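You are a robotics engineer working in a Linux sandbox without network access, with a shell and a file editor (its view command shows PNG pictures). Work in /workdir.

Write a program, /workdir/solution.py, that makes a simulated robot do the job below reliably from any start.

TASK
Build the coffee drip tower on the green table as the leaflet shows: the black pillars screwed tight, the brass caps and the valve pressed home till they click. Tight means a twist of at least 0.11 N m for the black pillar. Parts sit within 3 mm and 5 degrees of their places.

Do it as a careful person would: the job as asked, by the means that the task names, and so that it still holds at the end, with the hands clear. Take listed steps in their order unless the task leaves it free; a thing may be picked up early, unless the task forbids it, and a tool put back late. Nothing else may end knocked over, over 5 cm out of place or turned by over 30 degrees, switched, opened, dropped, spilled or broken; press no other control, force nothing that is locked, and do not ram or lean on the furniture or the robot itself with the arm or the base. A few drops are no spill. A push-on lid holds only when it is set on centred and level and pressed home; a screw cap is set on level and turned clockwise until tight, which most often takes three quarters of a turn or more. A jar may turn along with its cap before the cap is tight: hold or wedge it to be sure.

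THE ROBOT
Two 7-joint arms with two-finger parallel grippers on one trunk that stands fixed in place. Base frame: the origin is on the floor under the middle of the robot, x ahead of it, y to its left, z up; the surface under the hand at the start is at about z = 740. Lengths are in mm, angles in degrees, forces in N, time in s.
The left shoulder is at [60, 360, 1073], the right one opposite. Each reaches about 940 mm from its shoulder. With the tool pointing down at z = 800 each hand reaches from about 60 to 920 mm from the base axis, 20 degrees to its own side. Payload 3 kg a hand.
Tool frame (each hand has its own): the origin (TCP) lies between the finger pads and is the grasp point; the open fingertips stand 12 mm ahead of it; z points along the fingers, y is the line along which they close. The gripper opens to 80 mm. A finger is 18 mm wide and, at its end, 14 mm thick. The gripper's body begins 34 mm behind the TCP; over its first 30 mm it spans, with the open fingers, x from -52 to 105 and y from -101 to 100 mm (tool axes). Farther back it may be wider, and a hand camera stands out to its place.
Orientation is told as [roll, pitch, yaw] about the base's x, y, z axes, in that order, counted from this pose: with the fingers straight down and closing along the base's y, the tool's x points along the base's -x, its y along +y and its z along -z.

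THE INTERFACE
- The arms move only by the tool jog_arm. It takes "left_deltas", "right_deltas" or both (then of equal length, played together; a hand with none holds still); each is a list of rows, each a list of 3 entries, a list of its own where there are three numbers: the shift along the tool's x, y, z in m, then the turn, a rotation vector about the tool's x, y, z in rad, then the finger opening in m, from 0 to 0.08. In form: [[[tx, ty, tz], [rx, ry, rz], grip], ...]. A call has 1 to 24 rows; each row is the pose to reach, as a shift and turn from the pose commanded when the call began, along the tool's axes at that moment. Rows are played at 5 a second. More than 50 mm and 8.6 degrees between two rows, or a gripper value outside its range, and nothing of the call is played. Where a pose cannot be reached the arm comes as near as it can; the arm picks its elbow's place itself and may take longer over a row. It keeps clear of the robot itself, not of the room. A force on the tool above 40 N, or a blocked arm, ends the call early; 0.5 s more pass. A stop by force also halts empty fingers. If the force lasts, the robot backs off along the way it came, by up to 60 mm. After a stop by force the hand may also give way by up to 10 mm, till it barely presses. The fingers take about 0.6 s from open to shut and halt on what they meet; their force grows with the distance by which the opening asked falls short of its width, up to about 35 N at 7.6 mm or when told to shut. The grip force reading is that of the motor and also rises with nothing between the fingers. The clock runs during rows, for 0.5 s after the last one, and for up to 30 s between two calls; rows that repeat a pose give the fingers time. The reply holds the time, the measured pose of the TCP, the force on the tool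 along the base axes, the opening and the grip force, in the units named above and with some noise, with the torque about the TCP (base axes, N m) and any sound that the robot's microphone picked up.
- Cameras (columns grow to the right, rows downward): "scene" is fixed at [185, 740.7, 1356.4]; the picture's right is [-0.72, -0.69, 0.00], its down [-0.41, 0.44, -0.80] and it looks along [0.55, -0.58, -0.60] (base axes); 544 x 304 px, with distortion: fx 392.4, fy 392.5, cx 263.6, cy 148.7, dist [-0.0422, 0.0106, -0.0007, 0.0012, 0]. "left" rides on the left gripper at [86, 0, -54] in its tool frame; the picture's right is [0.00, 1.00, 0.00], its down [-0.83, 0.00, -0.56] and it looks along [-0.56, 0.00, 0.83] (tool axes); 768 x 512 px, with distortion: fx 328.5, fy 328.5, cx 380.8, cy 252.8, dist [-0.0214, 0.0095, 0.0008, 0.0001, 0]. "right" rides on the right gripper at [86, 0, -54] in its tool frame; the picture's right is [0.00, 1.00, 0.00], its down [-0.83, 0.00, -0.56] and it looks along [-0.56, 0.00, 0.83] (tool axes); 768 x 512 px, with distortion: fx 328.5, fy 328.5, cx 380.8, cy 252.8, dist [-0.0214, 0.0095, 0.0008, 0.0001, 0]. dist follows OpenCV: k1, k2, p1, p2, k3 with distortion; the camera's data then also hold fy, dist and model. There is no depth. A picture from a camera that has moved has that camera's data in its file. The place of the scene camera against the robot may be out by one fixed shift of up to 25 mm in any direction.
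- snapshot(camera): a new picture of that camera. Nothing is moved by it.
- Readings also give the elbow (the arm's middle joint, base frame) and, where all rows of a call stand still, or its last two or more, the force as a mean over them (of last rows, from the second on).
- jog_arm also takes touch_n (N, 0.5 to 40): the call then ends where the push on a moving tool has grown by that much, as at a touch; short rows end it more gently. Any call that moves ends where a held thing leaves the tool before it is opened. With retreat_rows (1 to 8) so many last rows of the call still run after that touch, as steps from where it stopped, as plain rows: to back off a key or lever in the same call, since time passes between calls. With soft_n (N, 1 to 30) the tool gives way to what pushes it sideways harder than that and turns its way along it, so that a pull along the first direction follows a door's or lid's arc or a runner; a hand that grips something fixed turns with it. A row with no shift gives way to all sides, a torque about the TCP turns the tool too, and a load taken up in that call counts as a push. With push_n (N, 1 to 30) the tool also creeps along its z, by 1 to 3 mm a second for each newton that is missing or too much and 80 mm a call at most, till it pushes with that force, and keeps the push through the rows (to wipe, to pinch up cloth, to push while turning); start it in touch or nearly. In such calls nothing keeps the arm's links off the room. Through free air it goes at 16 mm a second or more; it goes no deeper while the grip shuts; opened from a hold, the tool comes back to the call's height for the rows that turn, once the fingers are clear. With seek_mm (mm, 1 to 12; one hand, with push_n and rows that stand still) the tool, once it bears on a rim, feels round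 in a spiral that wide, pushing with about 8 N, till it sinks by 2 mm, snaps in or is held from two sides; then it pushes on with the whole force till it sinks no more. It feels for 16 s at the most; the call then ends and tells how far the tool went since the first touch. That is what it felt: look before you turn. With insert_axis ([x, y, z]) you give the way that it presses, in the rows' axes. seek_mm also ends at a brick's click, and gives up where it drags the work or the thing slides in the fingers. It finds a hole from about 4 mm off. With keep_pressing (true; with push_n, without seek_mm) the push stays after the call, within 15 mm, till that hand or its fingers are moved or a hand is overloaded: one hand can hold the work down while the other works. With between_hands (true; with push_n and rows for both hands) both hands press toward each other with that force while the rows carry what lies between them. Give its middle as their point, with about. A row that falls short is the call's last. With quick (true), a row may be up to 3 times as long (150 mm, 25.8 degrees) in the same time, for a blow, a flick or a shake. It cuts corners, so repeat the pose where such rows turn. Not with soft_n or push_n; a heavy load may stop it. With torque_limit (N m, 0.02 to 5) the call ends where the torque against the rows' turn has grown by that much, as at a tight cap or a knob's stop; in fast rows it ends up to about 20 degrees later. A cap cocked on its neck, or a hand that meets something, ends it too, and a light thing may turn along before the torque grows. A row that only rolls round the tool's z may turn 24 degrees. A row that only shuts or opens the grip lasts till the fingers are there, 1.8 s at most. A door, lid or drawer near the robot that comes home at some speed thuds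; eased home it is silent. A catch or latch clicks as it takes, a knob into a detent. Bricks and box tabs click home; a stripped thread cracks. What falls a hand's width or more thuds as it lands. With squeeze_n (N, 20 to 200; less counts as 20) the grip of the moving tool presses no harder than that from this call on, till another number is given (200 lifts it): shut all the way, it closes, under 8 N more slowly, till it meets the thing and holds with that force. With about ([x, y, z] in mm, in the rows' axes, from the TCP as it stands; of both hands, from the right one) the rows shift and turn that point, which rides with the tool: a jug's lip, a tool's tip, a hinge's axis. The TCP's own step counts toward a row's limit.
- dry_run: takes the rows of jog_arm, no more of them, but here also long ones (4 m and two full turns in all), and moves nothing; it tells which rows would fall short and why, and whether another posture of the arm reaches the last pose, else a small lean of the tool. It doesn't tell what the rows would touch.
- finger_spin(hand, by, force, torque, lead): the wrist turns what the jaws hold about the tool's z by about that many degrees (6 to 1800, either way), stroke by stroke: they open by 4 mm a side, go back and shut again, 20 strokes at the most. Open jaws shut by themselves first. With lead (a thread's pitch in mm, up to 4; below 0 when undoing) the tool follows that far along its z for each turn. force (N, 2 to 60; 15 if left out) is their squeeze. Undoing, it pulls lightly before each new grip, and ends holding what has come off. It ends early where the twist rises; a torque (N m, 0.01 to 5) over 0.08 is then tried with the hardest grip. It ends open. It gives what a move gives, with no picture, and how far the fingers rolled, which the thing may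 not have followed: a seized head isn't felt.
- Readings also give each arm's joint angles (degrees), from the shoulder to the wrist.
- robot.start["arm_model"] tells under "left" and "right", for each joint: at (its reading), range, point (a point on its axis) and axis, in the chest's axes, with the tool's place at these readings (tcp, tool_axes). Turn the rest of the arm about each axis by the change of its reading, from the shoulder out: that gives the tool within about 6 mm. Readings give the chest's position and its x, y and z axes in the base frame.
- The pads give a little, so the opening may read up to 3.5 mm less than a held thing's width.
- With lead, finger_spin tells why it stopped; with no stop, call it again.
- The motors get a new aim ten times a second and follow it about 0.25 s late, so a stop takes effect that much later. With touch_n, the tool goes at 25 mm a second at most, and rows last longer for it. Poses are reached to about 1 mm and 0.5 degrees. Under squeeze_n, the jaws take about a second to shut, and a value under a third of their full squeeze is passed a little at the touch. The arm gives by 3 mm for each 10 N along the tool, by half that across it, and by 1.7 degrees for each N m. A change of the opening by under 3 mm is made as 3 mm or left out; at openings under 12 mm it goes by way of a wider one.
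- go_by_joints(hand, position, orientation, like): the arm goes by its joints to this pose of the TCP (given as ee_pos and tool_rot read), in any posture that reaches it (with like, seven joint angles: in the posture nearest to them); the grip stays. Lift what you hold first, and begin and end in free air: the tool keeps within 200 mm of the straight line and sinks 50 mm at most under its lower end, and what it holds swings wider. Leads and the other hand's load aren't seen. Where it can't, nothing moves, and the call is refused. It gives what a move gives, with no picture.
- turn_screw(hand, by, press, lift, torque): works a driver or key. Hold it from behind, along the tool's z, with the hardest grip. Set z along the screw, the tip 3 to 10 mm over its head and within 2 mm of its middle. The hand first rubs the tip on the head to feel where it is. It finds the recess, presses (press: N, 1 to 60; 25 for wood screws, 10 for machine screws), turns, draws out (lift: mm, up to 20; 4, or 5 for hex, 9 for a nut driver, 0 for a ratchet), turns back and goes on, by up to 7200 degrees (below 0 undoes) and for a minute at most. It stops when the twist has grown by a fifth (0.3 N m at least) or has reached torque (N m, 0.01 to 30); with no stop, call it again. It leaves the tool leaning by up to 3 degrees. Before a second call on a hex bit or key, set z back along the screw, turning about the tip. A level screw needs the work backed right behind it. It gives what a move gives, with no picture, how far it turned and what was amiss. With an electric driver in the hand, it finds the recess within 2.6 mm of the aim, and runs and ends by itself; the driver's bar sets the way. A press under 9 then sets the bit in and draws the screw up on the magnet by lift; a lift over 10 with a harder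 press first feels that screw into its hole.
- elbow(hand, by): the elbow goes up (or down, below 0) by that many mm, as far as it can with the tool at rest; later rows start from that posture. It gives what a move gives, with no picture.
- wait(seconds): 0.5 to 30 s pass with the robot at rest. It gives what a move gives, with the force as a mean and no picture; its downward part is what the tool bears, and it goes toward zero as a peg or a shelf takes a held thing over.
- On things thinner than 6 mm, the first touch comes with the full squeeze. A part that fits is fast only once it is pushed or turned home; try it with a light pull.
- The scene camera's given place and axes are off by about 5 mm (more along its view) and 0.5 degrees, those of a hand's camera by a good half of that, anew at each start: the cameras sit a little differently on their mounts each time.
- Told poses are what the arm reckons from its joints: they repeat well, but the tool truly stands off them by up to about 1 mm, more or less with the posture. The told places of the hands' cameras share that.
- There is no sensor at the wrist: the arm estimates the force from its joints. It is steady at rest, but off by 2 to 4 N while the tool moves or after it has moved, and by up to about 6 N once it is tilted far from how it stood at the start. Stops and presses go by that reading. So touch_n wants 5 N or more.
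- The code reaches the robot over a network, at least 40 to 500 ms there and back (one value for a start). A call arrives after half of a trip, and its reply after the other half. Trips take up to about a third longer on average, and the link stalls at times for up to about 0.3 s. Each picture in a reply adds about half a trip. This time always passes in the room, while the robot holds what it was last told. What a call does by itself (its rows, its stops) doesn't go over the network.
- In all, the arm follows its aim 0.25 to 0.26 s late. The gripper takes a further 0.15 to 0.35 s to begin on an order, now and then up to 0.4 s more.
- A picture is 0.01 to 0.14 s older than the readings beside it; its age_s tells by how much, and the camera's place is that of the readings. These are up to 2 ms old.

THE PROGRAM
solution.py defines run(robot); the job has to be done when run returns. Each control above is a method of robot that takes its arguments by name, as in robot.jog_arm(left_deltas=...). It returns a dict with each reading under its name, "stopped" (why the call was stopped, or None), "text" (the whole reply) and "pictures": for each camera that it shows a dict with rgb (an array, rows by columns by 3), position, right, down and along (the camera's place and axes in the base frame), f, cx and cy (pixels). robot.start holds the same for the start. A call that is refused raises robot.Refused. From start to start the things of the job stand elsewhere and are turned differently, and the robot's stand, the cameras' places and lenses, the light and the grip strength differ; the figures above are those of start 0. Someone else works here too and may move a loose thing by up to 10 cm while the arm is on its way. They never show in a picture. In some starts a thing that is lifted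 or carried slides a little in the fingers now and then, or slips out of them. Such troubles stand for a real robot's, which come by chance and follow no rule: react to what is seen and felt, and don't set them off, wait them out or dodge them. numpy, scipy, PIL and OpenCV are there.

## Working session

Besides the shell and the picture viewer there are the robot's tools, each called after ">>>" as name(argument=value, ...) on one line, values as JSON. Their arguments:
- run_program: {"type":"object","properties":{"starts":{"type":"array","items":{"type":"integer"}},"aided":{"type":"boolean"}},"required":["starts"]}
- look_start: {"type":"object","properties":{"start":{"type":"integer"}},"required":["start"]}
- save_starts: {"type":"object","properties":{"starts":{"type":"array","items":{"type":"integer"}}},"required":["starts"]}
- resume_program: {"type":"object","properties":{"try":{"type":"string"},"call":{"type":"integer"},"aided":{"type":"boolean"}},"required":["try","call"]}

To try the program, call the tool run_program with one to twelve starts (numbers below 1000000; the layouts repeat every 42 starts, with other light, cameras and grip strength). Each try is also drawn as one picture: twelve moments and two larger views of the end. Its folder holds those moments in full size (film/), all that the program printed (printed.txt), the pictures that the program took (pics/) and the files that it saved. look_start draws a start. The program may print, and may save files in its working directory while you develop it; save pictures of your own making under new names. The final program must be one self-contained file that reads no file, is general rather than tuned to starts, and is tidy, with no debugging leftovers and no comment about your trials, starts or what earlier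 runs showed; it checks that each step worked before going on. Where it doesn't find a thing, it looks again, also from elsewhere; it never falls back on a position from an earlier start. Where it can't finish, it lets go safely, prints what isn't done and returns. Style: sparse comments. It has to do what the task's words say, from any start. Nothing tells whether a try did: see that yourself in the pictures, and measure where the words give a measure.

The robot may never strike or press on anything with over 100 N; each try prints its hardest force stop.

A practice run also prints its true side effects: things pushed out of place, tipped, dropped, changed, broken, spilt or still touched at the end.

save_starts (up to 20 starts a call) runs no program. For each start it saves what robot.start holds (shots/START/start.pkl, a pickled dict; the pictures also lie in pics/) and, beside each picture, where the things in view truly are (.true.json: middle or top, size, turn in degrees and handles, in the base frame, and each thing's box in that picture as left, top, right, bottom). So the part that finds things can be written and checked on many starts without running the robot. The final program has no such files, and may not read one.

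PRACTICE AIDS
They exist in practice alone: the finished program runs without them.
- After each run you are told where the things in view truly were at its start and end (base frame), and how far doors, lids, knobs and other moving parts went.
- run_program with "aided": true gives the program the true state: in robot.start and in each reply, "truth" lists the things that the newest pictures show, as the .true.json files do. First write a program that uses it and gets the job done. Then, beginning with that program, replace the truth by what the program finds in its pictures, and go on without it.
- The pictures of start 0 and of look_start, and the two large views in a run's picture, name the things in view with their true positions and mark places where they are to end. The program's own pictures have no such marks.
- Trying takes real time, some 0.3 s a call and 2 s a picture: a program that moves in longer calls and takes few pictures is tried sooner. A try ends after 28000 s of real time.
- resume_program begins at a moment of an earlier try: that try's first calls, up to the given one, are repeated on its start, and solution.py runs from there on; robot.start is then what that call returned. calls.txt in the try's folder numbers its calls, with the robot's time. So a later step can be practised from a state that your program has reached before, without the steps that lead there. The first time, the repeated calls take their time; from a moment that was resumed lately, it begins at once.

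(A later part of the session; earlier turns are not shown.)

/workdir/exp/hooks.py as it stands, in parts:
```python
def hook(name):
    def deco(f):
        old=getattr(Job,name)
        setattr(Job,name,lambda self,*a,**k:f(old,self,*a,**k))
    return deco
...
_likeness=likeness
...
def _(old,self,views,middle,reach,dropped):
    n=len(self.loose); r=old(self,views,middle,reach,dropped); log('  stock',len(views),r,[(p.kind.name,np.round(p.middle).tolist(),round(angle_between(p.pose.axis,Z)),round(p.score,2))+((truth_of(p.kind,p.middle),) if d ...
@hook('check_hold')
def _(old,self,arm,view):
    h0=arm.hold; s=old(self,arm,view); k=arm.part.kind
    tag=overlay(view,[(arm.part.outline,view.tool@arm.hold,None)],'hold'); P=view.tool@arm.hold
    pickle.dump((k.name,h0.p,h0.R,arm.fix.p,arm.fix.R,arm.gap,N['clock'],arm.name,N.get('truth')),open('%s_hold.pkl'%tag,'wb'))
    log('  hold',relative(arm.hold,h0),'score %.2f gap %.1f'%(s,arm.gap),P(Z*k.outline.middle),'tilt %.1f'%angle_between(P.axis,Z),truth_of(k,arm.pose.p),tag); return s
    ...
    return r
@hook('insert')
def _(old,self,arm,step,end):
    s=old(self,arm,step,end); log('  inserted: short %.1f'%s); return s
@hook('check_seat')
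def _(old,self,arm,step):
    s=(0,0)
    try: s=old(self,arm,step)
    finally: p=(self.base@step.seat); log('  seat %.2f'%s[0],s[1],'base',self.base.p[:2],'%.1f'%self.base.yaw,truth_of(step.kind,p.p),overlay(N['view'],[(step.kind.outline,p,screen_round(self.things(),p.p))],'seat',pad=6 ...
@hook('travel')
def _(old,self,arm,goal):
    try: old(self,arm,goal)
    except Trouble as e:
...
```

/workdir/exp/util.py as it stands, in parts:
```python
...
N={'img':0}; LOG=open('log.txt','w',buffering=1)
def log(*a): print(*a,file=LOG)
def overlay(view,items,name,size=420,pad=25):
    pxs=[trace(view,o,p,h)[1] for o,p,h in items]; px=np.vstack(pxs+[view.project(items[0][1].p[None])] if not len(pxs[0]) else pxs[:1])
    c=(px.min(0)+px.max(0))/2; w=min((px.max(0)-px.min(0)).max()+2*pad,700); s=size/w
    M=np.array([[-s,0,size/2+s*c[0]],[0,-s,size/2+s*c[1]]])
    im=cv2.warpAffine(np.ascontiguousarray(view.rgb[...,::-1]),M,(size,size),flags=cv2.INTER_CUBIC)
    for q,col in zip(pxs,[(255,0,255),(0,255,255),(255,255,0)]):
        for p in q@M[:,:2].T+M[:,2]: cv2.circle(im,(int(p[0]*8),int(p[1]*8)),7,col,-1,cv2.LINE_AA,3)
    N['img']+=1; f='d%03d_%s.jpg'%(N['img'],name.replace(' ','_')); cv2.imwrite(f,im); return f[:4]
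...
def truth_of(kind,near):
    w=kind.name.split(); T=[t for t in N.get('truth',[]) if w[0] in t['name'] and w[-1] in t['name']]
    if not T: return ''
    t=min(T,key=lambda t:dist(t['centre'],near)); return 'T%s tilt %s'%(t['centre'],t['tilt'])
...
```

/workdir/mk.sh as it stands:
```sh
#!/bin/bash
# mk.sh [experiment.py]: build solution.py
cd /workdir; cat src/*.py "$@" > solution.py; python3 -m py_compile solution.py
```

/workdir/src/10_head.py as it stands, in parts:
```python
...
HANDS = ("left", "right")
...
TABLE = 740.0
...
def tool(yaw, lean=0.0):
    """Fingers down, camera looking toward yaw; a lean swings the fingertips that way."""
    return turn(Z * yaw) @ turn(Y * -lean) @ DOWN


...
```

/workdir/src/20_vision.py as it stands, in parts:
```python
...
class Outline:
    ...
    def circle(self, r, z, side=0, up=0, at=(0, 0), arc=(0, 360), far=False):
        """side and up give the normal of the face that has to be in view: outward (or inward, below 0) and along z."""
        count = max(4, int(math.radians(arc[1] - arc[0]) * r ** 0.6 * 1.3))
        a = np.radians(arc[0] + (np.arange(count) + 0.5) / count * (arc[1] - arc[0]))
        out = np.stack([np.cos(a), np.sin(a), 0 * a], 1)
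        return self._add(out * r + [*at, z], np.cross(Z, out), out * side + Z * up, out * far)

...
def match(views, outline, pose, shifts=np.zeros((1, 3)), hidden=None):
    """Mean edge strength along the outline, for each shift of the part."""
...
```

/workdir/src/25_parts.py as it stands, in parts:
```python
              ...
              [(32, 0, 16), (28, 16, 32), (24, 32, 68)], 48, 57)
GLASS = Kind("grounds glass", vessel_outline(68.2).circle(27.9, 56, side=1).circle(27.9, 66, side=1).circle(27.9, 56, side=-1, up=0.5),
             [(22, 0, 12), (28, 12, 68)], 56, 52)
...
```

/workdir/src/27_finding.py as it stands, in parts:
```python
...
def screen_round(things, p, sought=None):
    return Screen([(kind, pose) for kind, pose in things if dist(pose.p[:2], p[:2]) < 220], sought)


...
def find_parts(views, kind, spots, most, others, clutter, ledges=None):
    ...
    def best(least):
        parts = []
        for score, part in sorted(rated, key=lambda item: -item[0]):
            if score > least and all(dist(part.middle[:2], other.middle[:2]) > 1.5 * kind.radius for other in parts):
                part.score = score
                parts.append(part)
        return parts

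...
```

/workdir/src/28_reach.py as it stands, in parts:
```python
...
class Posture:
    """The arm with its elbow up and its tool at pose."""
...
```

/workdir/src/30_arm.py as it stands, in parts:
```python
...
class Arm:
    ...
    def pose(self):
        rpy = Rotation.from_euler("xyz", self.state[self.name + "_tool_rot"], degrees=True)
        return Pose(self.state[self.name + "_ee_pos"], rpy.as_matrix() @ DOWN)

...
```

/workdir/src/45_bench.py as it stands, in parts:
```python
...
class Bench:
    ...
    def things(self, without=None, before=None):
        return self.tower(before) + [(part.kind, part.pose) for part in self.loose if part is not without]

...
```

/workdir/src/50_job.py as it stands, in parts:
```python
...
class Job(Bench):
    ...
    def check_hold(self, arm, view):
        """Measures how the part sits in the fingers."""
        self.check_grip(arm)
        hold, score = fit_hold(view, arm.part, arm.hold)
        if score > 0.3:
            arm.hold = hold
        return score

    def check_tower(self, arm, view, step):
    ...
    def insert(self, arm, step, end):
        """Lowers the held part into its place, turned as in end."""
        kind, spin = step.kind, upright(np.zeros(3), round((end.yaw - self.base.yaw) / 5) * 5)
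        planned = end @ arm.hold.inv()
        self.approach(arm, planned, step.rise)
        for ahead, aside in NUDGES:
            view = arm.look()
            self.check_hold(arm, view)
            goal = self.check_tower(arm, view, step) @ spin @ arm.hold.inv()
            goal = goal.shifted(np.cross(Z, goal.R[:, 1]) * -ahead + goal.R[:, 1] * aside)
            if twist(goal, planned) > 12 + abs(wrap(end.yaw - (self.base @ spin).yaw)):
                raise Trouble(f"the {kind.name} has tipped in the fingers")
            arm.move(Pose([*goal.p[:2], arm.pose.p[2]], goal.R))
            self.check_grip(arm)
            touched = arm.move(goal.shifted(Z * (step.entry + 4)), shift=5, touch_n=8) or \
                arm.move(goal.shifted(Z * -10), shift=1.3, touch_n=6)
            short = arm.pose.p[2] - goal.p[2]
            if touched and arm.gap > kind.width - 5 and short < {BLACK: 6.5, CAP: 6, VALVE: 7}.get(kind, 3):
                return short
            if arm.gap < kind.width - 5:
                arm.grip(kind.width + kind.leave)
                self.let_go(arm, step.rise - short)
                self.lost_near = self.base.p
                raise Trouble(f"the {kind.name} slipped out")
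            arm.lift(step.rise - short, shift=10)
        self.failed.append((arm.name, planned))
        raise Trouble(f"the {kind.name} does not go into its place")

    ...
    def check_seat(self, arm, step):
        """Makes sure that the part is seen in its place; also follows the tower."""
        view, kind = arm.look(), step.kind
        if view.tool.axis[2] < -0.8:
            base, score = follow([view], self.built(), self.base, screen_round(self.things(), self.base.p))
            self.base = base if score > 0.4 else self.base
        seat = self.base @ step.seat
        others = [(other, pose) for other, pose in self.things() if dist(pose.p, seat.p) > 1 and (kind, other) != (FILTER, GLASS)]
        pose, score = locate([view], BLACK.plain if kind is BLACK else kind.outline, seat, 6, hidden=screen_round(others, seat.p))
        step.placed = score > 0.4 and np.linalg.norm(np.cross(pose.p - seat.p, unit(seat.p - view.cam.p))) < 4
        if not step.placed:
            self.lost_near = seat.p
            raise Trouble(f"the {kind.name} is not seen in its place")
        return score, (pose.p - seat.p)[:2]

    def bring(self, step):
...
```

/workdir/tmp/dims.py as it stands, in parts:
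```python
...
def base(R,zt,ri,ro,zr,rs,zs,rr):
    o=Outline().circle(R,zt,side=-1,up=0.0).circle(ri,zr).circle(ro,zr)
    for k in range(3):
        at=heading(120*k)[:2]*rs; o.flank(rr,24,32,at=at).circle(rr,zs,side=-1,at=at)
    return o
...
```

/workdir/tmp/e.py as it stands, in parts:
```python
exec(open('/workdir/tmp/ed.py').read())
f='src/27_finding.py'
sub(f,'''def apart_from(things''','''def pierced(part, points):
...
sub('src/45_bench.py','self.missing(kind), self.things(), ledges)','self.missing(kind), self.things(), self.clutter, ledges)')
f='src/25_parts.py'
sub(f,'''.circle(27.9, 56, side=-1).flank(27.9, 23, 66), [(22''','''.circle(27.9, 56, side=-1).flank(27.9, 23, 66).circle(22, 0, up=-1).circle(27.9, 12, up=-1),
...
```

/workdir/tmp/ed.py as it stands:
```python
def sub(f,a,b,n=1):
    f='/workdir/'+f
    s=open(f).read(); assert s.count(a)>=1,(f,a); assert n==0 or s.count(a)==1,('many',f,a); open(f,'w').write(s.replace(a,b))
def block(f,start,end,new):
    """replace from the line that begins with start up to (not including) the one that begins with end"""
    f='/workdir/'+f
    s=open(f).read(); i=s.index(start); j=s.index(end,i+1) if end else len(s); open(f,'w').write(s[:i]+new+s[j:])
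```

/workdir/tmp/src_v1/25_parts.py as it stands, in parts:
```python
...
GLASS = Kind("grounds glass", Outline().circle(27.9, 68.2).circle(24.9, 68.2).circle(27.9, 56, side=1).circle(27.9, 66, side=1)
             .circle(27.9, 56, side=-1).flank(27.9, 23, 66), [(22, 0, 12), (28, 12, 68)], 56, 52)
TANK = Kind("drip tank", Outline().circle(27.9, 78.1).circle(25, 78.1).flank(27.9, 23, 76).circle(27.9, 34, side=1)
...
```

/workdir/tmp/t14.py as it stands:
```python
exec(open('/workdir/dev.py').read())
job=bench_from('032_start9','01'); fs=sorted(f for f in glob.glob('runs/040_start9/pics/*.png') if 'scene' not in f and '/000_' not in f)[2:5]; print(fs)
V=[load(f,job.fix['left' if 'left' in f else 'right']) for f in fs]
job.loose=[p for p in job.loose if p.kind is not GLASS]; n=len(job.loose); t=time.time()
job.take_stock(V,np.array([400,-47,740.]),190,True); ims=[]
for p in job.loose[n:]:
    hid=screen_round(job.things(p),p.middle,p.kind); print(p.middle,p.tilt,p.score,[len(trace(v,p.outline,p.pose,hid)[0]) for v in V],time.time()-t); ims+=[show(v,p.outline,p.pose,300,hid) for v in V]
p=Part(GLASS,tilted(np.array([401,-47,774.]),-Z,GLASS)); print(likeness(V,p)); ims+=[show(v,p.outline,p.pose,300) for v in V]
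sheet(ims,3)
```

View /workdir/tmp/m.png

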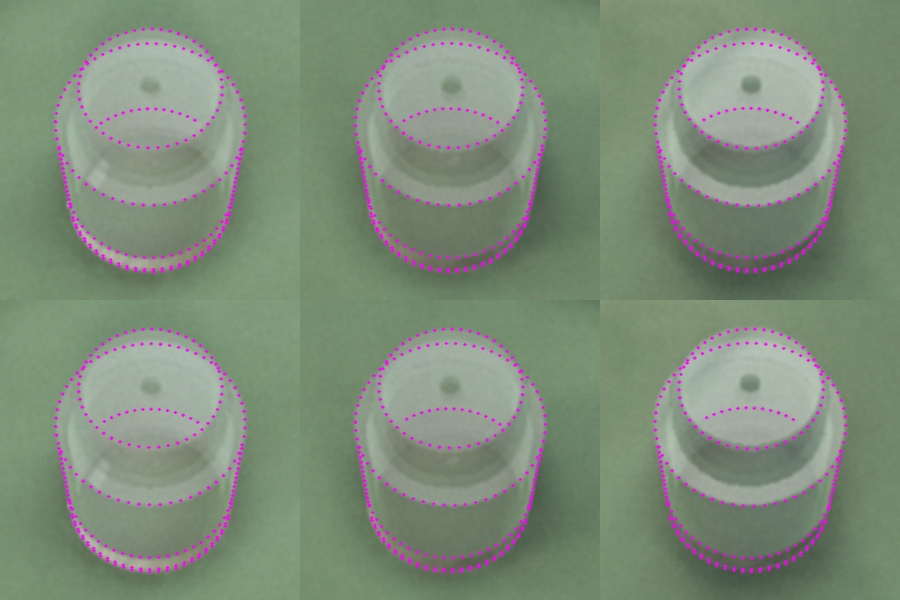

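```bash
cd /workdir && cat > tmp/p1.py <<'E'
exec(open('tmp/ed.py').read())
sub('src/25_parts.py','.circle(27.9, 56, side=-1, up=0.5)','.circle(27.9, 56, side=-1)')
sub('src/27_finding.py','                part.score = score\n','')
f='src/50_job.py'
sub(f,'''            arm.hold = hold
        return score
''','''            arm.hold = hold
''')
sub(f,'''                return short
''','''                return
''')
sub(f,'''        return score, (pose.p - seat.p)[:2]
''','')
f='exp/hooks.py'
sub(f,"round(p.score,2))","round(_likeness(views,p,screen_round(self.things(p),p.middle,p.kind)),2))")
sub(f,"h0=arm.hold; s=old(self,arm,view); k=arm.part.kind","h0=arm.hold; old(self,arm,view); k=arm.part.kind; s=match([view],arm.part.outline,view.tool@arm.hold)[0]")
block(f,"@hook('insert')","@hook('travel')",'''@hook('insert')
def _(old,self,arm,step,end):
    old(self,arm,step,end); log('  inserted: short %.1f'%((arm.pose@arm.hold).p[2]-TABLE-step.seat.p[2]))
_locate=locate
def locate(*a,**k):
    N['located']=r=_locate(*a,**k); return r
@hook('check_seat')
def _(old,self,arm,step):
    try: old(self,arm,step)
    finally: p=(self.base@step.seat); q,s=N['located']; log('  seat %.2f'%s,(q.p-p.p)[:2],'base',self.base.p[:2],'%.1f'%self.base.yaw,truth_of(step.kind,p.p),overlay(N['view'],[(step.kind.outline,p,screen_round(self.things(),p.p))],'seat',pad=60))
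''')
sub('tmp/t14.py','p.score,','')
E
python3 tmp/p1.py && cat sumr.py && ./mk.sh exp/util.py exp/hooks.py exp/e7.py
```

```text
import sys,re,glob
for d in sorted(glob.glob(f'/workdir/runs/{sys.argv[1]}_start*')):
    L=open(d+'/log.txt').read().split('\n'); cur=''; notes=[]; tries=0; staged=0
    for l in L:
        if l.startswith('PLAN'):
            w=l.split(); cur=w[2] if w[2]!='pillar' else w[1]; tries=0; c=float(re.search(r'cost (\S+)',l)[1]); staged+='stage' in l
            if c>30: notes.append(f'{cur} cost {c:.0f}')
        elif l.startswith('FASTEN'): notes.append(l)
        elif m:=re.match(r'  likeness (\S+)',l):
            if float(m[1])<0.45: notes.append(f'{cur} like {m[1]} {l[-4:]}')
        elif m:=re.match(r'  hold (\[.*?\]) (\[.*?\]) score (\S+)',l):
            a,b=([abs(float(x)) for x in g.strip('[]').split()] for g in m.groups()[:2])
            if float(m[3])<0.45 or max(a)>2.8 or max(b)>4: notes.append(f'{cur} hold {max(a)}mm {max(b)}deg s{m[3]} {l[-4:]}')
        elif m:=re.match(r'  tower .* score (\S+) (\S+)',l):
            tries+=1
            if float(m[1])<0.45: notes.append(f'{cur} tower {m[1]} {l[-4:]}')
        elif m:=re.match(r'  inserted: short (\S+)',l):
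            if tries>1: notes.append(f'{cur} tries {tries}')
        elif m:=re.match(r'  seat (\S+)',l):
            if float(m[1])<0.5: notes.append(f'{cur} seat {m[1]} {l[-4:]}')
        elif l.startswith('!!'): notes.append('!!'+l[11:])
        elif 'passed its limit' in l: notes.append(f'{cur} OVERLOAD')
        elif 'thud' in l: notes.append('thud')
    print(d.split('/')[-1],'staged',staged,'|',' | '.join(notes))
```

>>> run_program(starts=[26,27,28,29,31,32,33,36], aided=true)

```text
start 26: the program ran to its end; ended at 1258 s after 466 calls; force stops 0; side effects: none; picture: runs/041_start26/film.png
truly, at the start (base frame, mm): beech pillar middle [713.0, 20.0, 811.0], turned -88.0 degrees; beech pillar middle [715.0, -35.0, 811.0], turned -88.0 degrees; beech pillar middle [717.0, -90.0, 811.0], turned -88.0 degrees; walnut ring middle [542.0, 325.0, 745.0], turned 174.0 degrees; walnut ring middle [744.0, 369.0, 745.0], turned -88.0 degrees; amber carafe middle [453.0, 463.0, 774.0], turned 119.0 degrees; grounds glass middle [571.0, 506.0, 774.0], turned 112.0 degrees; blue drip tank middle [795.0, 501.0, 779.0], turned -60.0 degrees; stem filter middle [803.0, -43.0, 766.0], turned -14.0 degrees; drip spreader middle [895.0, 105.0, 748.0], turned 80.0 degrees; tank cover middle [790.0, 165.0, 748.0], turned -57.0 degrees; black pillar middle [643.0, 17.0, 814.0], turned -88.0 degrees; brass cap middle [840.0, 29.0, 748.0], turned 157.0 degrees; black pillar middle [645.0, -38.0, 814.0], turned -88.0 degrees; brass cap middle [523.0, -98.0, 748.0], turned -33.0 degrees; black pillar middle [647.0, -93.0, 814.0], turned -88.0 degrees
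truly, at the end (base frame, mm): beech pillar middle [684.0, 153.0, 932.0], turned -64.0 degrees; beech pillar middle [606.0, 216.0, 932.0], turned -51.0 degrees; beech pillar middle [591.0, 117.0, 932.0], turned -50.0 degrees; walnut ring middle [618.0, 150.0, 978.0], turned 142.0 degrees; walnut ring middle [641.0, 159.0, 868.0], turned -99.0 degrees; amber carafe middle [627.0, 161.0, 797.0], turned 155.0 degrees; grounds glass middle [626.0, 160.0, 889.0], turned 89.0 degrees; blue drip tank middle [627.0, 161.0, 1004.0], turned -68.0 degrees; stem filter middle [626.0, 160.0, 885.0], turned -141.0 degrees; drip spreader middle [625.0, 160.0, 924.0], turned -155.0 degrees; tank cover middle [626.0, 161.0, 1044.0], turned -96.0 degrees; black pillar middle [684.0, 153.0, 825.0], turned -50.0 degrees; brass cap middle [684.0, 153.0, 993.0], turned -68.0 degrees; black pillar middle [591.0, 116.0, 825.0], turned -53.0 degrees; brass cap middle [591.0, 117.0, 993.0], turned -39.0 degrees; black pillar middle [606.0, 216.0, 825.0], turned 6.0 degrees
finished 1258.4 19

start 27: the program ran to its end; ended at 1252 s after 456 calls; force stops 0; side effects: none; picture: runs/041_start27/film.png
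truly, at the start (base frame, mm): beech pillar middle [739.0, -134.0, 811.0], turned -87.0 degrees; beech pillar middle [742.0, -189.0, 811.0], turned -87.0 degrees; beech pillar middle [744.0, -244.0, 811.0], turned -87.0 degrees; walnut ring middle [598.0, 240.0, 745.0], turned -110.0 degrees; walnut ring middle [784.0, 252.0, 745.0], turned -86.0 degrees; amber carafe middle [596.0, 404.0, 774.0], turned -78.0 degrees; grounds glass middle [685.0, 418.0, 774.0], turned 91.0 degrees; blue drip tank middle [790.0, 387.0, 779.0], turned 30.0 degrees; stem filter middle [825.0, -73.0, 766.0], turned 124.0 degrees; drip spreader middle [820.0, 54.0, 748.0], turned 24.0 degrees; tank cover middle [506.0, 30.0, 748.0], turned 16.0 degrees; black pillar middle [669.0, -138.0, 814.0], turned -87.0 degrees; brass cap middle [703.0, -312.0, 760.0], turned -168.0 degrees; black pillar middle [672.0, -193.0, 814.0], turned -87.0 degrees; brass cap middle [524.0, -237.0, 748.0], turned -146.0 degrees; black pillar middle [674.0, -248.0, 814.0], turned -87.0 degrees
truly, at the end (base frame, mm): beech pillar middle [634.0, 21.0, 932.0], turned -74.0 degrees; beech pillar middle [664.0, 117.0, 932.0], turned -121.0 degrees; beech pillar middle [732.0, 42.0, 932.0], turned -120.0 degrees; walnut ring middle [691.0, 56.0, 978.0], turned -108.0 degrees; walnut ring middle [691.0, 56.0, 868.0], turned -108.0 degrees; amber carafe middle [677.0, 60.0, 797.0], turned 159.0 degrees; grounds glass middle [677.0, 60.0, 889.0], turned 88.0 degrees; blue drip tank middle [677.0, 59.0, 1004.0], turned 10.0 degrees; stem filter middle [678.0, 60.0, 885.0], turned -119.0 degrees; drip spreader middle [677.0, 60.0, 924.0], turned 81.0 degrees; tank cover middle [676.0, 58.0, 1044.0], turned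 13.0 degrees; black pillar middle [732.0, 43.0, 825.0], turned -75.0 degrees; brass cap middle [732.0, 42.0, 993.0], turned -103.0 degrees; black pillar middle [634.0, 22.0, 825.0], turned -62.0 degrees; brass cap middle [664.0, 117.0, 993.0], turned 43.0 degrees; black pillar middle [665.0, 117.0, 825.0], turned -151.0 degrees
Setback: the fingers did not get to the drip tank.
Setback: the drip tank is not where it was.
finished 1251.6 19

start 28: the program ran to its end; ended at 1309 s after 438 calls; force stops 0; side effects: none; picture: runs/041_start28/film.png
truly, at the start (base frame, mm): beech pillar middle [640.0, -171.0, 811.0], turned -88.0 degrees; beech pillar middle [642.0, -226.0, 811.0], turned -88.0 degrees; beech pillar middle [644.0, -281.0, 811.0], turned -88.0 degrees; walnut ring middle [538.0, 128.0, 745.0], turned -94.0 degrees; walnut ring middle [705.0, 130.0, 745.0], turned -96.0 degrees; amber carafe middle [446.0, 328.0, 774.0], turned -94.0 degrees; grounds glass middle [345.0, 82.0, 774.0], turned -108.0 degrees; blue drip tank middle [659.0, 269.0, 779.0], turned 178.0 degrees; stem filter middle [859.0, -263.0, 766.0], turned -122.0 degrees; drip spreader middle [398.0, -202.0, 748.0], turned 156.0 degrees; tank cover middle [744.0, -24.0, 748.0], turned 79.0 degrees; black pillar middle [570.0, -174.0, 814.0], turned -88.0 degrees; brass cap middle [530.0, -279.0, 760.0], turned -67.0 degrees; black pillar middle [572.0, -229.0, 814.0], turned -88.0 degrees; brass cap middle [640.0, -340.0, 760.0], turned 104.0 degrees; black pillar middle [574.0, -284.0, 814.0], turned -88.0 degrees
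truly, at the end (base frame, mm): beech pillar middle [637.0, -48.0, 932.0], turned -143.0 degrees; beech pillar middle [560.0, 17.0, 932.0], turned -143.0 degrees; beech pillar middle [542.0, -82.0, 932.0], turned -53.0 degrees; walnut ring middle [594.0, -40.0, 978.0], turned -100.0 degrees; walnut ring middle [594.0, -41.0, 868.0], turned -100.0 degrees; amber carafe middle [580.0, -38.0, 797.0], turned -29.0 degrees; grounds glass middle [580.0, -39.0, 889.0], turned -118.0 degrees; blue drip tank middle [579.0, -38.0, 1004.0], turned 153.0 degrees; stem filter middle [581.0, -40.0, 885.0], turned -162.0 degrees; drip spreader middle [581.0, -39.0, 924.0], turned -170.0 degrees; tank cover middle [580.0, -38.0, 1044.0], turned 95.0 degrees; black pillar middle [636.0, -48.0, 825.0], turned -70.0 degrees; brass cap middle [560.0, 17.0, 993.0], turned -26.0 degrees; black pillar middle [542.0, -82.0, 825.0], turned -24.0 degrees; brass cap middle [637.0, -48.0, 993.0], turned -39.0 degrees; black pillar middle [560.0, 17.0, 825.0], turned -143.0 degrees
Setback: no clear way for the right arm.
finished 1309.0 19

start 29: the program ran to its end; ended at 1218 s after 423 calls; force stops 0; side effects: none; picture: runs/041_start29/film.png
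truly, at the start (base frame, mm): beech pillar middle [670.0, -30.0, 811.0], turned -95.0 degrees; beech pillar middle [666.0, -84.0, 811.0], turned -95.0 degrees; beech pillar middle [662.0, -139.0, 811.0], turned -95.0 degrees; walnut ring middle [433.0, 295.0, 745.0], turned -71.0 degrees; walnut ring middle [662.0, 311.0, 745.0], turned -154.0 degrees; amber carafe middle [463.0, 427.0, 774.0], turned -167.0 degrees; grounds glass middle [566.0, 479.0, 774.0], turned -78.0 degrees; blue drip tank middle [752.0, 444.0, 779.0], turned 97.0 degrees; stem filter middle [806.0, 81.0, 766.0], turned 99.0 degrees; drip spreader middle [743.0, 168.0, 748.0], turned 160.0 degrees; tank cover middle [790.0, -32.0, 748.0], turned -130.0 degrees; black pillar middle [600.0, -24.0, 814.0], turned -95.0 degrees; brass cap middle [757.0, -118.0, 748.0], turned 125.0 degrees; black pillar middle [596.0, -79.0, 814.0], turned -95.0 degrees; brass cap middle [422.0, 82.0, 748.0], turned -123.0 degrees; black pillar middle [592.0, -134.0, 814.0], turned -95.0 degrees
truly, at the end (base frame, mm): beech pillar middle [640.0, 96.0, 932.0], turned -120.0 degrees; beech pillar middle [571.0, 168.0, 932.0], turned -60.0 degrees; beech pillar middle [543.0, 72.0, 932.0], turned -36.0 degrees; walnut ring middle [599.0, 108.0, 868.0], turned -107.0 degrees; walnut ring middle [574.0, 101.0, 978.0], turned 134.0 degrees; amber carafe middle [584.0, 112.0, 797.0], turned -139.0 degrees; grounds glass middle [585.0, 113.0, 889.0], turned -110.0 degrees; blue drip tank middle [585.0, 113.0, 1004.0], turned 81.0 degrees; stem filter middle [585.0, 114.0, 885.0], turned 104.0 degrees; drip spreader middle [585.0, 114.0, 924.0], turned 124.0 degrees; tank cover middle [585.0, 113.0, 1044.0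], turned -116.0 degrees; black pillar middle [640.0, 95.0, 825.0], turned -76.0 degrees; brass cap middle [571.0, 168.0, 993.0], turned 45.0 degrees; black pillar middle [543.0, 72.0, 825.0], turned -45.0 degrees; brass cap middle [640.0, 96.0, 993.0], turned 61.0 degrees; black pillar middle [571.0, 168.0, 825.0], turned -150.0 degrees
Setback: the black pillar slipped out.
finished 1218.4 19

start 31: the program ran to its end; ended at 1289 s after 438 calls; force stops 0; side effects: none; picture: runs/041_start31/film.png
truly, at the start (base frame, mm): beech pillar middle [704.0, -223.0, 811.0], turned -85.0 degrees; beech pillar middle [709.0, -278.0, 811.0], turned -85.0 degrees; beech pillar middle [713.0, -332.0, 811.0], turned -85.0 degrees; walnut ring middle [554.0, 138.0, 745.0], turned 172.0 degrees; walnut ring middle [786.0, 139.0, 745.0], turned 86.0 degrees; amber carafe middle [390.0, 161.0, 774.0], turned -145.0 degrees; grounds glass middle [559.0, 279.0, 774.0], turned -95.0 degrees; blue drip tank middle [756.0, 276.0, 779.0], turned 70.0 degrees; stem filter middle [381.0, -114.0, 766.0], turned -99.0 degrees; drip spreader middle [875.0, -84.0, 748.0], turned -85.0 degrees; tank cover middle [763.0, -132.0, 748.0], turned 106.0 degrees; black pillar middle [634.0, -229.0, 814.0], turned -85.0 degrees; brass cap middle [531.0, 76.0, 748.0], turned -120.0 degrees; black pillar middle [639.0, -283.0, 814.0], turned -85.0 degrees; brass cap middle [562.0, -379.0, 760.0], turned -9.0 degrees; black pillar middle [643.0, -338.0, 814.0], turned -85.0 degrees
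truly, at the end (base frame, mm): beech pillar middle [682.0, -55.0, 932.0], turned -131.0 degrees; beech pillar middle [611.0, 16.0, 932.0], turned -145.0 degrees; beech pillar middle [586.0, -81.0, 932.0], turned -55.0 degrees; walnut ring middle [616.0, -50.0, 868.0], turned 136.0 degrees; walnut ring middle [615.0, -50.0, 978.0], turned 135.0 degrees; amber carafe middle [626.0, -38.0, 797.0], turned -159.0 degrees; grounds glass middle [626.0, -39.0, 889.0], turned -93.0 degrees; blue drip tank middle [626.0, -39.0, 1004.0], turned 55.0 degrees; drip spreader middle [625.0, -39.0, 924.0], turned 96.0 degrees; tank cover middle [626.0, -38.0, 1044.0], turned -119.0 degrees; black pillar middle [682.0, -54.0, 825.0], turned -12.0 degrees; brass cap middle [611.0, 16.0, 993.0], turned 105.0 degrees; black pillar middle [586.0, -81.0, 825.0], turned -58.0 degrees; brass cap middle [682.0, -55.0, 993.0], turned -74.0 degrees; black pillar middle [611.0, 16.0, 825.0], turned -148.0 degrees; brass cap middle [586.0, -81.0, 993.0], turned -73.0 degrees
finished 1289.2 19

start 32: the program ran to its end; ended at 1398 s after 543 calls; force stops 0; side effects: none; picture: runs/041_start32/film.png
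truly, at the start (base frame, mm): beech pillar middle [666.0, 16.0, 811.0], turned -82.0 degrees; beech pillar middle [674.0, -39.0, 811.0], turned -82.0 degrees; beech pillar middle [681.0, -93.0, 811.0], turned -82.0 degrees; walnut ring middle [476.0, 327.0, 745.0], turned 175.0 degrees; walnut ring middle [632.0, 343.0, 745.0], turned -85.0 degrees; amber carafe middle [340.0, 429.0, 774.0], turned 88.0 degrees; grounds glass middle [510.0, 530.0, 774.0], turned -20.0 degrees; blue drip tank middle [703.0, 476.0, 779.0], turned 180.0 degrees; stem filter middle [787.0, 36.0, 766.0], turned 12.0 degrees; drip spreader middle [861.0, 109.0, 748.0], turned 158.0 degrees; tank cover middle [728.0, 192.0, 748.0], turned -117.0 degrees; black pillar middle [597.0, 6.0, 814.0], turned -82.0 degrees; brass cap middle [426.0, 306.0, 748.0], turned -48.0 degrees; black pillar middle [605.0, -48.0, 814.0], turned -82.0 degrees; brass cap middle [624.0, -215.0, 748.0], turned 114.0 degrees; black pillar middle [612.0, -103.0, 814.0], turned -82.0 degrees
truly, at the end (base frame, mm): beech pillar middle [634.0, 153.0, 932.0], turned -138.0 degrees; beech pillar middle [557.0, 218.0, 932.0], turned -46.0 degrees; beech pillar middle [539.0, 119.0, 932.0], turned -32.0 degrees; walnut ring middle [567.0, 152.0, 868.0], turned 140.0 degrees; walnut ring middle [572.0, 177.0, 978.0], turned 20.0 degrees; amber carafe middle [578.0, 163.0, 797.0], turned 20.0 degrees; grounds glass middle [576.0, 163.0, 889.0], turned -46.0 degrees; blue drip tank middle [577.0, 163.0, 1004.0], turned 169.0 degrees; stem filter middle [576.0, 162.0, 885.0], turned -14.0 degrees; drip spreader middle [575.0, 162.0, 924.0], turned 170.0 degrees; tank cover middle [576.0, 162.0, 1044.0], turned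 -146.0 degrees; black pillar middle [634.0, 153.0, 825.0], turned -54.0 degrees; brass cap middle [634.0, 153.0, 993.0], turned 125.0 degrees; black pillar middle [540.0, 119.0, 825.0], turned -54.0 degrees; brass cap middle [539.0, 119.0, 993.0], turned 120.0 degrees; black pillar middle [557.0, 218.0, 825.0], turned -54.0 degrees
Setback: the black pillar slipped out.
Setback: the fingers did not get to the drip spreader.
Setback: no clear way for the left arm.
Setback: no clear way for the left arm.
finished 1398.1 19

start 33: the program ran to its end; ended at 1345 s after 452 calls; force stops 0; side effects: none; picture: runs/041_start33/film.png
truly, at the start (base frame, mm): beech pillar middle [638.0, -141.0, 811.0], turned -89.0 degrees; beech pillar middle [639.0, -196.0, 811.0], turned -89.0 degrees; beech pillar middle [640.0, -251.0, 811.0], turned -89.0 degrees; walnut ring middle [555.0, 176.0, 745.0], turned -80.0 degrees; walnut ring middle [714.0, 215.0, 745.0], turned -93.0 degrees; amber carafe middle [429.0, 131.0, 774.0], turned -106.0 degrees; grounds glass middle [538.0, 345.0, 774.0], turned 35.0 degrees; blue drip tank middle [423.0, 303.0, 779.0], turned 176.0 degrees; stem filter middle [309.0, -114.0, 766.0], turned 59.0 degrees; drip spreader middle [783.0, -41.0, 748.0], turned 172.0 degrees; tank cover middle [731.0, 44.0, 748.0], turned -79.0 degrees; black pillar middle [568.0, -143.0, 814.0], turned -89.0 degrees; brass cap middle [469.0, -152.0, 748.0], turned -96.0 degrees; black pillar middle [569.0, -198.0, 814.0], turned -89.0 degrees; brass cap middle [528.0, -175.0, 760.0], turned -61.0 degrees; black pillar middle [570.0, -253.0, 814.0], turned -89.0 degrees
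truly, at the end (base frame, mm): beech pillar middle [631.0, -1.0, 932.0], turned -115.0 degrees; beech pillar middle [556.0, 64.0, 932.0], turned -143.0 degrees; beech pillar middle [537.0, -34.0, 932.0], turned -54.0 degrees; walnut ring middle [589.0, 7.0, 978.0], turned -101.0 degrees; walnut ring middle [570.0, 24.0, 868.0], turned 19.0 degrees; amber carafe middle [573.0, 10.0, 797.0], turned -87.0 degrees; grounds glass middle [574.0, 9.0, 889.0], turned 28.0 degrees; blue drip tank middle [574.0, 9.0, 1004.0], turned 170.0 degrees; stem filter middle [574.0, 9.0, 885.0], turned 78.0 degrees; drip spreader middle [574.0, 9.0, 924.0], turned 146.0 degrees; tank cover middle [573.0, 9.0, 1044.0], turned -56.0 degrees; black pillar middle [632.0, -1.0, 825.0], turned -69.0 degrees; brass cap middle [537.0, -34.0, 993.0], turned -79.0 degrees; black pillar middle [537.0, -34.0, 825.0], turned -56.0 degrees; brass cap middle [556.0, 64.0, 993.0], turned 19.0 degrees; black pillar middle [556.0, 65.0, 825.0], turned -143.0 degrees
Setback: the beech pillar slipped out.
Setback: the brass cap slipped out.
finished 1344.5 19

start 36: the program ran to its end; ended at 1332 s after 420 calls; force stops 1, the hardest at 40 N; side effects: none; picture: runs/041_start36/film.png
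truly, at the start (base frame, mm): beech pillar middle [647.0, -139.0, 811.0], turned -92.0 degrees; beech pillar middle [645.0, -194.0, 811.0], turned -92.0 degrees; beech pillar middle [643.0, -249.0, 811.0], turned -92.0 degrees; walnut ring middle [553.0, 199.0, 745.0], turned -87.0 degrees; walnut ring middle [729.0, 319.0, 745.0], turned 90.0 degrees; amber carafe middle [542.0, 321.0, 774.0], turned -77.0 degrees; grounds glass middle [378.0, 49.0, 774.0], turned -162.0 degrees; blue drip tank middle [351.0, 182.0, 779.0], turned -92.0 degrees; stem filter middle [766.0, -113.0, 766.0], turned -87.0 degrees; drip spreader middle [693.0, 194.0, 748.0], turned -13.0 degrees; tank cover middle [738.0, -7.0, 748.0], turned -22.0 degrees; black pillar middle [577.0, -137.0, 814.0], turned -92.0 degrees; brass cap middle [690.0, -310.0, 748.0], turned -158.0 degrees; black pillar middle [575.0, -191.0, 814.0], turned -92.0 degrees; brass cap middle [594.0, -303.0, 760.0], turned -30.0 degrees; black pillar middle [573.0, -246.0, 814.0], turned -92.0 degrees
truly, at the end (base frame, mm): beech pillar middle [635.0, 0.0, 932.0], turned -120.0 degrees; beech pillar middle [563.0, 69.0, 932.0], turned -149.0 degrees; beech pillar middle [540.0, -29.0, 932.0], turned -46.0 degrees; walnut ring middle [594.0, 10.0, 868.0], turned -103.0 degrees; walnut ring middle [569.0, 3.0, 978.0], turned 137.0 degrees; amber carafe middle [579.0, 14.0, 797.0], turned -60.0 degrees; grounds glass middle [580.0, 14.0, 889.0], turned -176.0 degrees; blue drip tank middle [580.0, 13.0, 1004.0], turned -106.0 degrees; stem filter middle [579.0, 13.0, 885.0], turned -115.0 degrees; drip spreader middle [580.0, 14.0, 924.0], turned -11.0 degrees; tank cover middle [580.0, 13.0, 1044.0],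 turned -5.0 degrees; black pillar middle [563.0, 69.0, 825.0], turned -73.0 degrees; brass cap middle [540.0, -29.0, 993.0], turned 90.0 degrees; black pillar middle [539.0, -29.0, 825.0], turned -58.0 degrees; brass cap middle [635.0, 0.0, 993.0], turned 30.0 degrees; black pillar middle [636.0, 0.0, 825.0], turned -131.0 degrees
Setback: the tank cover is not where it was.
finished 1332.1 19
```

```bash
cd /workdir; python3 sumr.py 041; for s in 27 28 32; do echo == $s; grep -B4 -A3 -E '!! TROUBLE (no clear|the fingers did)' runs/041_start$s/log.txt | cut -c1-260; done; grep -B6 -A4 'passed its limit' runs/041_start36/log.txt | cut -c1-250
```

```text
041_start26 staged 6 | black tries 3 | beech tries 2 | FASTEN brass cap
041_start27 staged 5 | cap tries 3 | !!the fingers did not get to the drip tank | tank like 0.00 d079 | !!the drip tank is not where it was
041_start28 staged 6 | !!no clear way for the right arm | cap cost 34 | cap like 0.36 d006 | beech tries 2 | beech tries 2
041_start29 staged 3 | !!the black pillar slipped out | filter hold 4.5mm 0.1deg s0.70 d031 | beech tries 2 | cap seat 0.43 d060 | FASTEN brass cap
041_start31 staged 5 | cap like 0.36 d002 | black tries 2 | beech tries 2
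041_start32 staged 8 | !!the black pillar slipped out | black tries 3 | left hold 6.1mm 0.6deg s0.75 d023 | !!the fingers did not get to the drip spreader | spreader hold 3.0mm 1.0deg s0.63 d036 | cap like 0.44 d071 | cap tries 3 | cap like 0.40 d082 | !!no clear way for the left arm | !!no clear way for the left arm | cap tries 3
041_start33 staged 4 | cap cost 33 | cap like 0.30 d004 | black tries 3 | right hold 3.1mm 0.1deg s0.78 d024 | right tries 2 | !!the beech pillar slipped out | cap tries 3 | !!the brass cap slipped out
041_start36 staged 4 | cover like 0.00 d001 | !!the tank cover is not where it was | cap cost 34 | cap like 0.38 d003 | cap OVERLOAD | black tries 2 | beech tries 2 | cap seat 0.44 d062
== 27
== checkpoint 20 clock 1099.2 wall 1337
PLAN drip tank left cost 1.5 pick [788.8 387.  779. ] 0/-0 put -18/-0 1.3s
  likeness 0.65 [790.1 386.5 779. ] T[790.0, 387.0, 779.0] tilt 0 d078
    [jog_arm left 1114s] touch z 829.8 F [-0.9 -1.   0.6] gap 72.5
!! TROUBLE the fingers did not get to the drip tank
PLAN drip tank left cost 1.5 pick [790.1 386.5 779. ] 15/-0 put -18/-0 1.3s
  likeness 0.00 [800.6 390.1 779. ] T[823.0, 339.0, 779.0] tilt 0 d079
!! TROUBLE the drip tank is not where it was
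== 28
    [jog_arm right 108s] touch z 752.7 F [-0.9  0.4 -0.6] gap 53.6
== checkpoint 01 clock 111.9 wall 245
PLAN brass cap right cost 24.7 pick [ 641.1 -340.5  759. ] -33/-28 stage [ 400.  -410.7  749.9] -90/-28 2.7s
  travel failed no clear way for the right arm [398.4 198.4 807.8] [ 642.6 -341.5  827. ] [-33.4  12.6 134.4] [32.5, 43.9, 28.6, 101.4, -29.2, 42.4, -28.4] model [587.  69.  15. -22.] [ 321.1 -370.3 1269. ] [268.2, -181.1, 1250.1]
!! TROUBLE no clear way for the right arm
PLAN brass cap right cost 26.3 pick [ 641.1 -340.5  759. ] -18/-28 stage [ 400.  -410.7  749.9] -75/-28 1.5s
  likeness 0.86 [ 640.5 -340.9  759. ] T[640.0, -340.0, 760.0] tilt 100 d003
  likeness 0.61 [ 642.4 -341.6  761.1] T[640.0, -340.0, 760.0] tilt 100 d004
== 32
PLAN drip spreader left cost 20.9 pick [861.  108.4 748.2] -150/-35 stage [ 460.  -197.7  740. ] -135/-35 3.3s
  likeness 0.71 [860.9 109.2 748.2] T[861.0, 109.0, 748.0] tilt 0 d032
    [jog_arm left 726s] the left forearm leant on something, up to 15 N z 760.9 F [0.  0.8 3.2] gap 72.2
    [jog_arm left 727s] the left forearm leant on something, up to 21 N | stopped in row 2 (left hand): the arm was blocked (forearm on something outside); the commanded pose is now the measured one z 759.9 F [1.  0.  2.3] gap 72.2
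!! TROUBLE the fingers did not get to the drip spreader
PLAN beech pillar right cost 3.5 pick [666.7  16.5 811.1] 75/-0 stage [400.  192.3 740. ] 45/-0 4.6s
  likeness 0.78 [666.7  16.7 811.1] T[666.0, 16.0, 811.0] tilt 0 d033
  took: moved [0.  0.2 0. ] gap 19.9 hold [1.  0.  0.4] [0. 0. 0.]
--
  likeness 0.78 [401.1 342.3 748. ] T[401.0, 343.0, 748.0] tilt 100 d083
  likeness 0.65 [402.2 342.6 750.1] T[401.0, 343.0, 748.0] tilt 100 d084
  took: moved [ 1.6 -0.8  0. ] gap 14.8 hold [-0.4 -0.  -0.9] [0. 0. 0.]
  travel failed no clear way for the left arm [404.  348.1 816. ] [ 548.1  117.2 1022.7] [ -21.4  -67.7 -114.7] [-7.3, 12.6, -2.8, 148.1, 40.3, 53.6, 19.0] model [688. 133.  13. 166.] [ 325.2  255.7 1232.5] [208.2, 382.9, 1364.0]
!! TROUBLE no clear way for the left arm
    [jog_arm left 1220s] touch z 755.7 F [-1.7  0.9  1.9] gap 14.8
PLAN brass cap left cost 12.9 pick [400.  342.8 748. ] 0/-40 put 154/61 0.1s
  likeness 0.79 [399.7 342.9 748. ] T[400.0, 343.0, 748.0] tilt 100 d085
  likeness 0.64 [400.9 343.4 750.1] T[400.0, 343.0, 748.0] tilt 100 d086
  took: moved [-0.3  0.3  0. ] gap 14.6 hold [ 0.7  0.  -0.3] [0. 0. 0.]
  travel failed no clear way for the left arm [406.5 343.1 815.2] [ 547.3  115.1 1023.9] [ -29.7  -26.7 -159.8] [1.9, 18.5, 0.6, 137.1, 0.5, 64.3, 0.7] model [696. 136.   1. 179.] [ 321.2  230.6 1220.4] [237.9, 353.0, 1345.9]
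!! TROUBLE no clear way for the left arm
    [jog_arm left 1241s] touch z 755.4 F [-2.  1.  1.] gap 14.6
PLAN brass cap left cost 13.0 pick [399.7 342.9 748. ] -1/-40 put -71/61 0.1s
  likeness 0.79 [399.1 342.8 748. ] T[399.0, 343.0, 748.0] tilt 100 d087
  refresh 3 base [0.1 1. ] 0.0 forgot []
  stock 3 True [('tank cover', [810.0, -29.0, 749.0], 0, 0.85, 'T[809.0, -30.0, 748.0] tilt 0')]
PLAN brass cap right cost 34.3 pick [ 595.5 -303.9  759. ] 122/20 stage [395.  -71.6 749.9] 90/20 3.0s
  likeness 0.75 [ 594.4 -303.   759. ] T[594.0, -303.0, 760.0] tilt 101 d002
  likeness 0.38 [ 594.  -300.3  761.1] T[594.0, -303.0, 760.0] tilt 101 d003
  took: moved [-1.  1.  0.] gap 14.9 hold [-0.3  0.  -0. ] [0. 0. 0.]
    [jog_arm right 152s] stopped in row 6 (right hand): the force on the tool passed its limit at 40 N (the readings are from after the stop); the commanded pose is now the measured one z 754.5 F [0.5 0.  0.7] gap 14.9
== checkpoint 01 clock 156.5 wall 291
PLAN black pillar right cost 2.8 pick [ 573.5 -247.4  813.6] 53/-0 put 30/-0 1.1s
  likeness 0.86 [ 573.3 -247.2  813.6] T[573.0, -246.0, 814.0] tilt 0 d004
  took: moved [-0.2  0.2  0. ] gap 18.5 hold [ 0.7  0.  -0.1] [0. 0. 0.]
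```

```bash
cd /workdir && grep -n -B12 -A6 'forearm leant' runs/041_start32/log.txt | cut -c1-250; grep -l 'leant' runs/*/log.txt; grep -h 'leant' runs/*/log.txt | cut -c1-150; awk '$2>715 && $2<735' runs/041_start32/calls.txt; ls runs/041_start32/film | head -20
```

```text
78-== checkpoint 07 clock 675.1 wall 757
79-PLAN walnut ring left cost 3.2 pick [477.4 341.5 745. ] -5/-10 put -40/-10 0.8s
80-  likeness 0.81 [477.2 341.5 745. ] T[476.0, 327.0, 745.0] tilt 0 d028
81-  took: moved [-0.2 -0.1  0. ] gap 18.2 hold [-0.   0.   0.2] [0. 0. 0.]
82-  hold [-1.2  0.2  0.1] [-0.2  0.9  2.6] score 0.74 gap 17.9 [577.3 162.4 926.1] tilt 0.9 T[567.0, 152.0, 926.0] tilt 1 d029
83-  tower [577.2 162.4] -10.2 guides [-0.  -0.2] 0.2 score 0.66 0.65 d030
84-    [jog_arm left 708s] touch z 878.0 F [1.2 1.1 0.6] gap 17.9
85-  inserted: short -0.4
86-  seat 0.73 [-0.4 -0.4] base [577.2 162.3] -10.2 T[567.0, 151.0, 868.0] tilt 0 d031
87-== checkpoint 08 clock 711.2 wall 793
88-PLAN drip spreader left cost 20.9 pick [861.  108.4 748.2] -150/-35 stage [ 460.  -197.7  740. ] -135/-35 3.3s
89-  likeness 0.71 [860.9 109.2 748.2] T[861.0, 109.0, 748.0] tilt 0 d032
90:    [jog_arm left 726s] the left forearm leant on something, up to 15 N z 760.9 F [0.  0.8 3.2] gap 72.2
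91:    [jog_arm left 727s] the left forearm leant on something, up to 21 N | stopped in row 2 (left hand): the arm was blocked (forearm on something outside); the commanded pose is now the measured one z 759.9 F [1.  0.  2.3] gap 72.2
92-!! TROUBLE the fingers did not get to the drip spreader
93-PLAN beech pillar right cost 3.5 pick [666.7  16.5 811.1] 75/-0 stage [400.  192.3 740. ] 45/-0 4.6s
94-  likeness 0.78 [666.7  16.7 811.1] T[666.0, 16.0, 811.0] tilt 0 d033
95-  took: moved [0.  0.2 0. ] gap 19.9 hold [1.  0.  0.4] [0. 0. 0.]
96-  hold [ 0.6  0.4 -0.9] [-0.4  0.1  0. ] score 0.77 gap 19.9 [398.8 191.9 850.5] tilt 0.4 T[399.0, 192.0, 850.0] tilt 1 d034
97-    [jog_arm right 760s] touch z 836.4 F [-0.9  0.3  0.5] gap 19.9
runs/030_start0/log.txt
runs/041_start32/log.txt
    [jog_arm right 966s] the right forearm leant on something, up to 6 N | heard: snap z 753.8 F [1.  2.4 2.5] gap 26.9
    [jog_arm right 967s] the right forearm leant on something, up to 6 N z 753.8 F [1.8 1.1 2.4] gap 14.9
    [jog_arm right 969s] the right forearm leant on something, up to 5 N z 773.8 F [-0.1  2.1  1. ] gap 14.9
    [jog_arm left 726s] the left forearm leant on something, up to 15 N z 760.9 F [0.  0.8 3.2] gap 72.2
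    [jog_arm left 727s] the left forearm leant on something, up to 21 N | stopped in row 2 (left hand): the arm was blocked (forearm on something outs
195 721.4 s jog_arm
196 723.2 s jog_arm
197 723.3 s snapshot
198 724.3 s jog_arm
199 726.5 s jog_arm
200 727.4 s jog_arm
00_0s.png
01_29s.png
02_83s.png
03_119s.png
04_150s.png
05_279s.png
06_407s.png
07_596s.png
08_738s.png
09_915s.png
10_1136s.png
11_1398s.png
```

```bash
cd /workdir && grep -n -B6 -A3 'forearm leant' runs/030_start0/log.txt | cut -c1-220; awk '$2>960 && $2<970' runs/030_start0/calls.txt; cat > exp/e8.py <<'E'
def run(robot):
    np.set_printoptions(precision=1,suppress=True)
    s=dict(robot.start); r=robot.wait(seconds=0.5); s.update(r)
    for h in HANDS:
        a=Arm(robot,h,s); P=Posture(h,a.pose)
        print(h,a.pose.p,s[h+'_tool_rot'],s[h+'_joint angles'],s[h+'_elbow'],'model',P.elbow,P.wrist)
    robot.snapshot(camera='scene')
E
./mk.sh exp/e8.py
```

```text
161-    [jog_arm left 949s] heard: snap | touch z 1015.8 F [ 1.6 -1.4  2.5] gap 0.0
162-  seat 0.81 [ 0.5 -0.2] base [678.2 113.4] -13.0 T[661.0, 169.0, 994.0] tilt 0 d058
163-== checkpoint 16 clock 951.3 wall 1088
164-PLAN brass cap right cost 16.1 pick [797.5 -34.5 748. ] 9/10 stage [390.  173.4 749.9] 0/10 1.9s
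165-  likeness 0.70 [797.5 -34.7 748. ] T[735.0, 100.0, 994.0] tilt 0 d059
166-    [jog_arm right 964s] heard: pop z 791.1 F [3.1 0.2 1.3] gap 26.9
167:    [jog_arm right 966s] the right forearm leant on something, up to 6 N | heard: snap z 753.8 F [1.  2.4 2.5] gap 26.9
168:    [jog_arm right 967s] the right forearm leant on something, up to 6 N z 753.8 F [1.8 1.1 2.4] gap 14.9
169:    [jog_arm right 969s] the right forearm leant on something, up to 5 N z 773.8 F [-0.1  2.1  1. ] gap 14.9
170-  took: moved [-0.   0.4  0. ] gap 14.9 hold [ 0.5 -0.  -0.9] [0. 0. 0.]
171-    [jog_arm right 981s] touch z 753.7 F [0.7 0.9 1.2] gap 14.9
172-== checkpoint 17 clock 985.2 wall 1147
303 962.2 s jog_arm
304 962.3 s snapshot
305 963.6 s jog_arm
306 965.8 s jog_arm
307 967.3 s jog_arm
308 968.7 s jog_arm
309 969.7 s jog_arm
```

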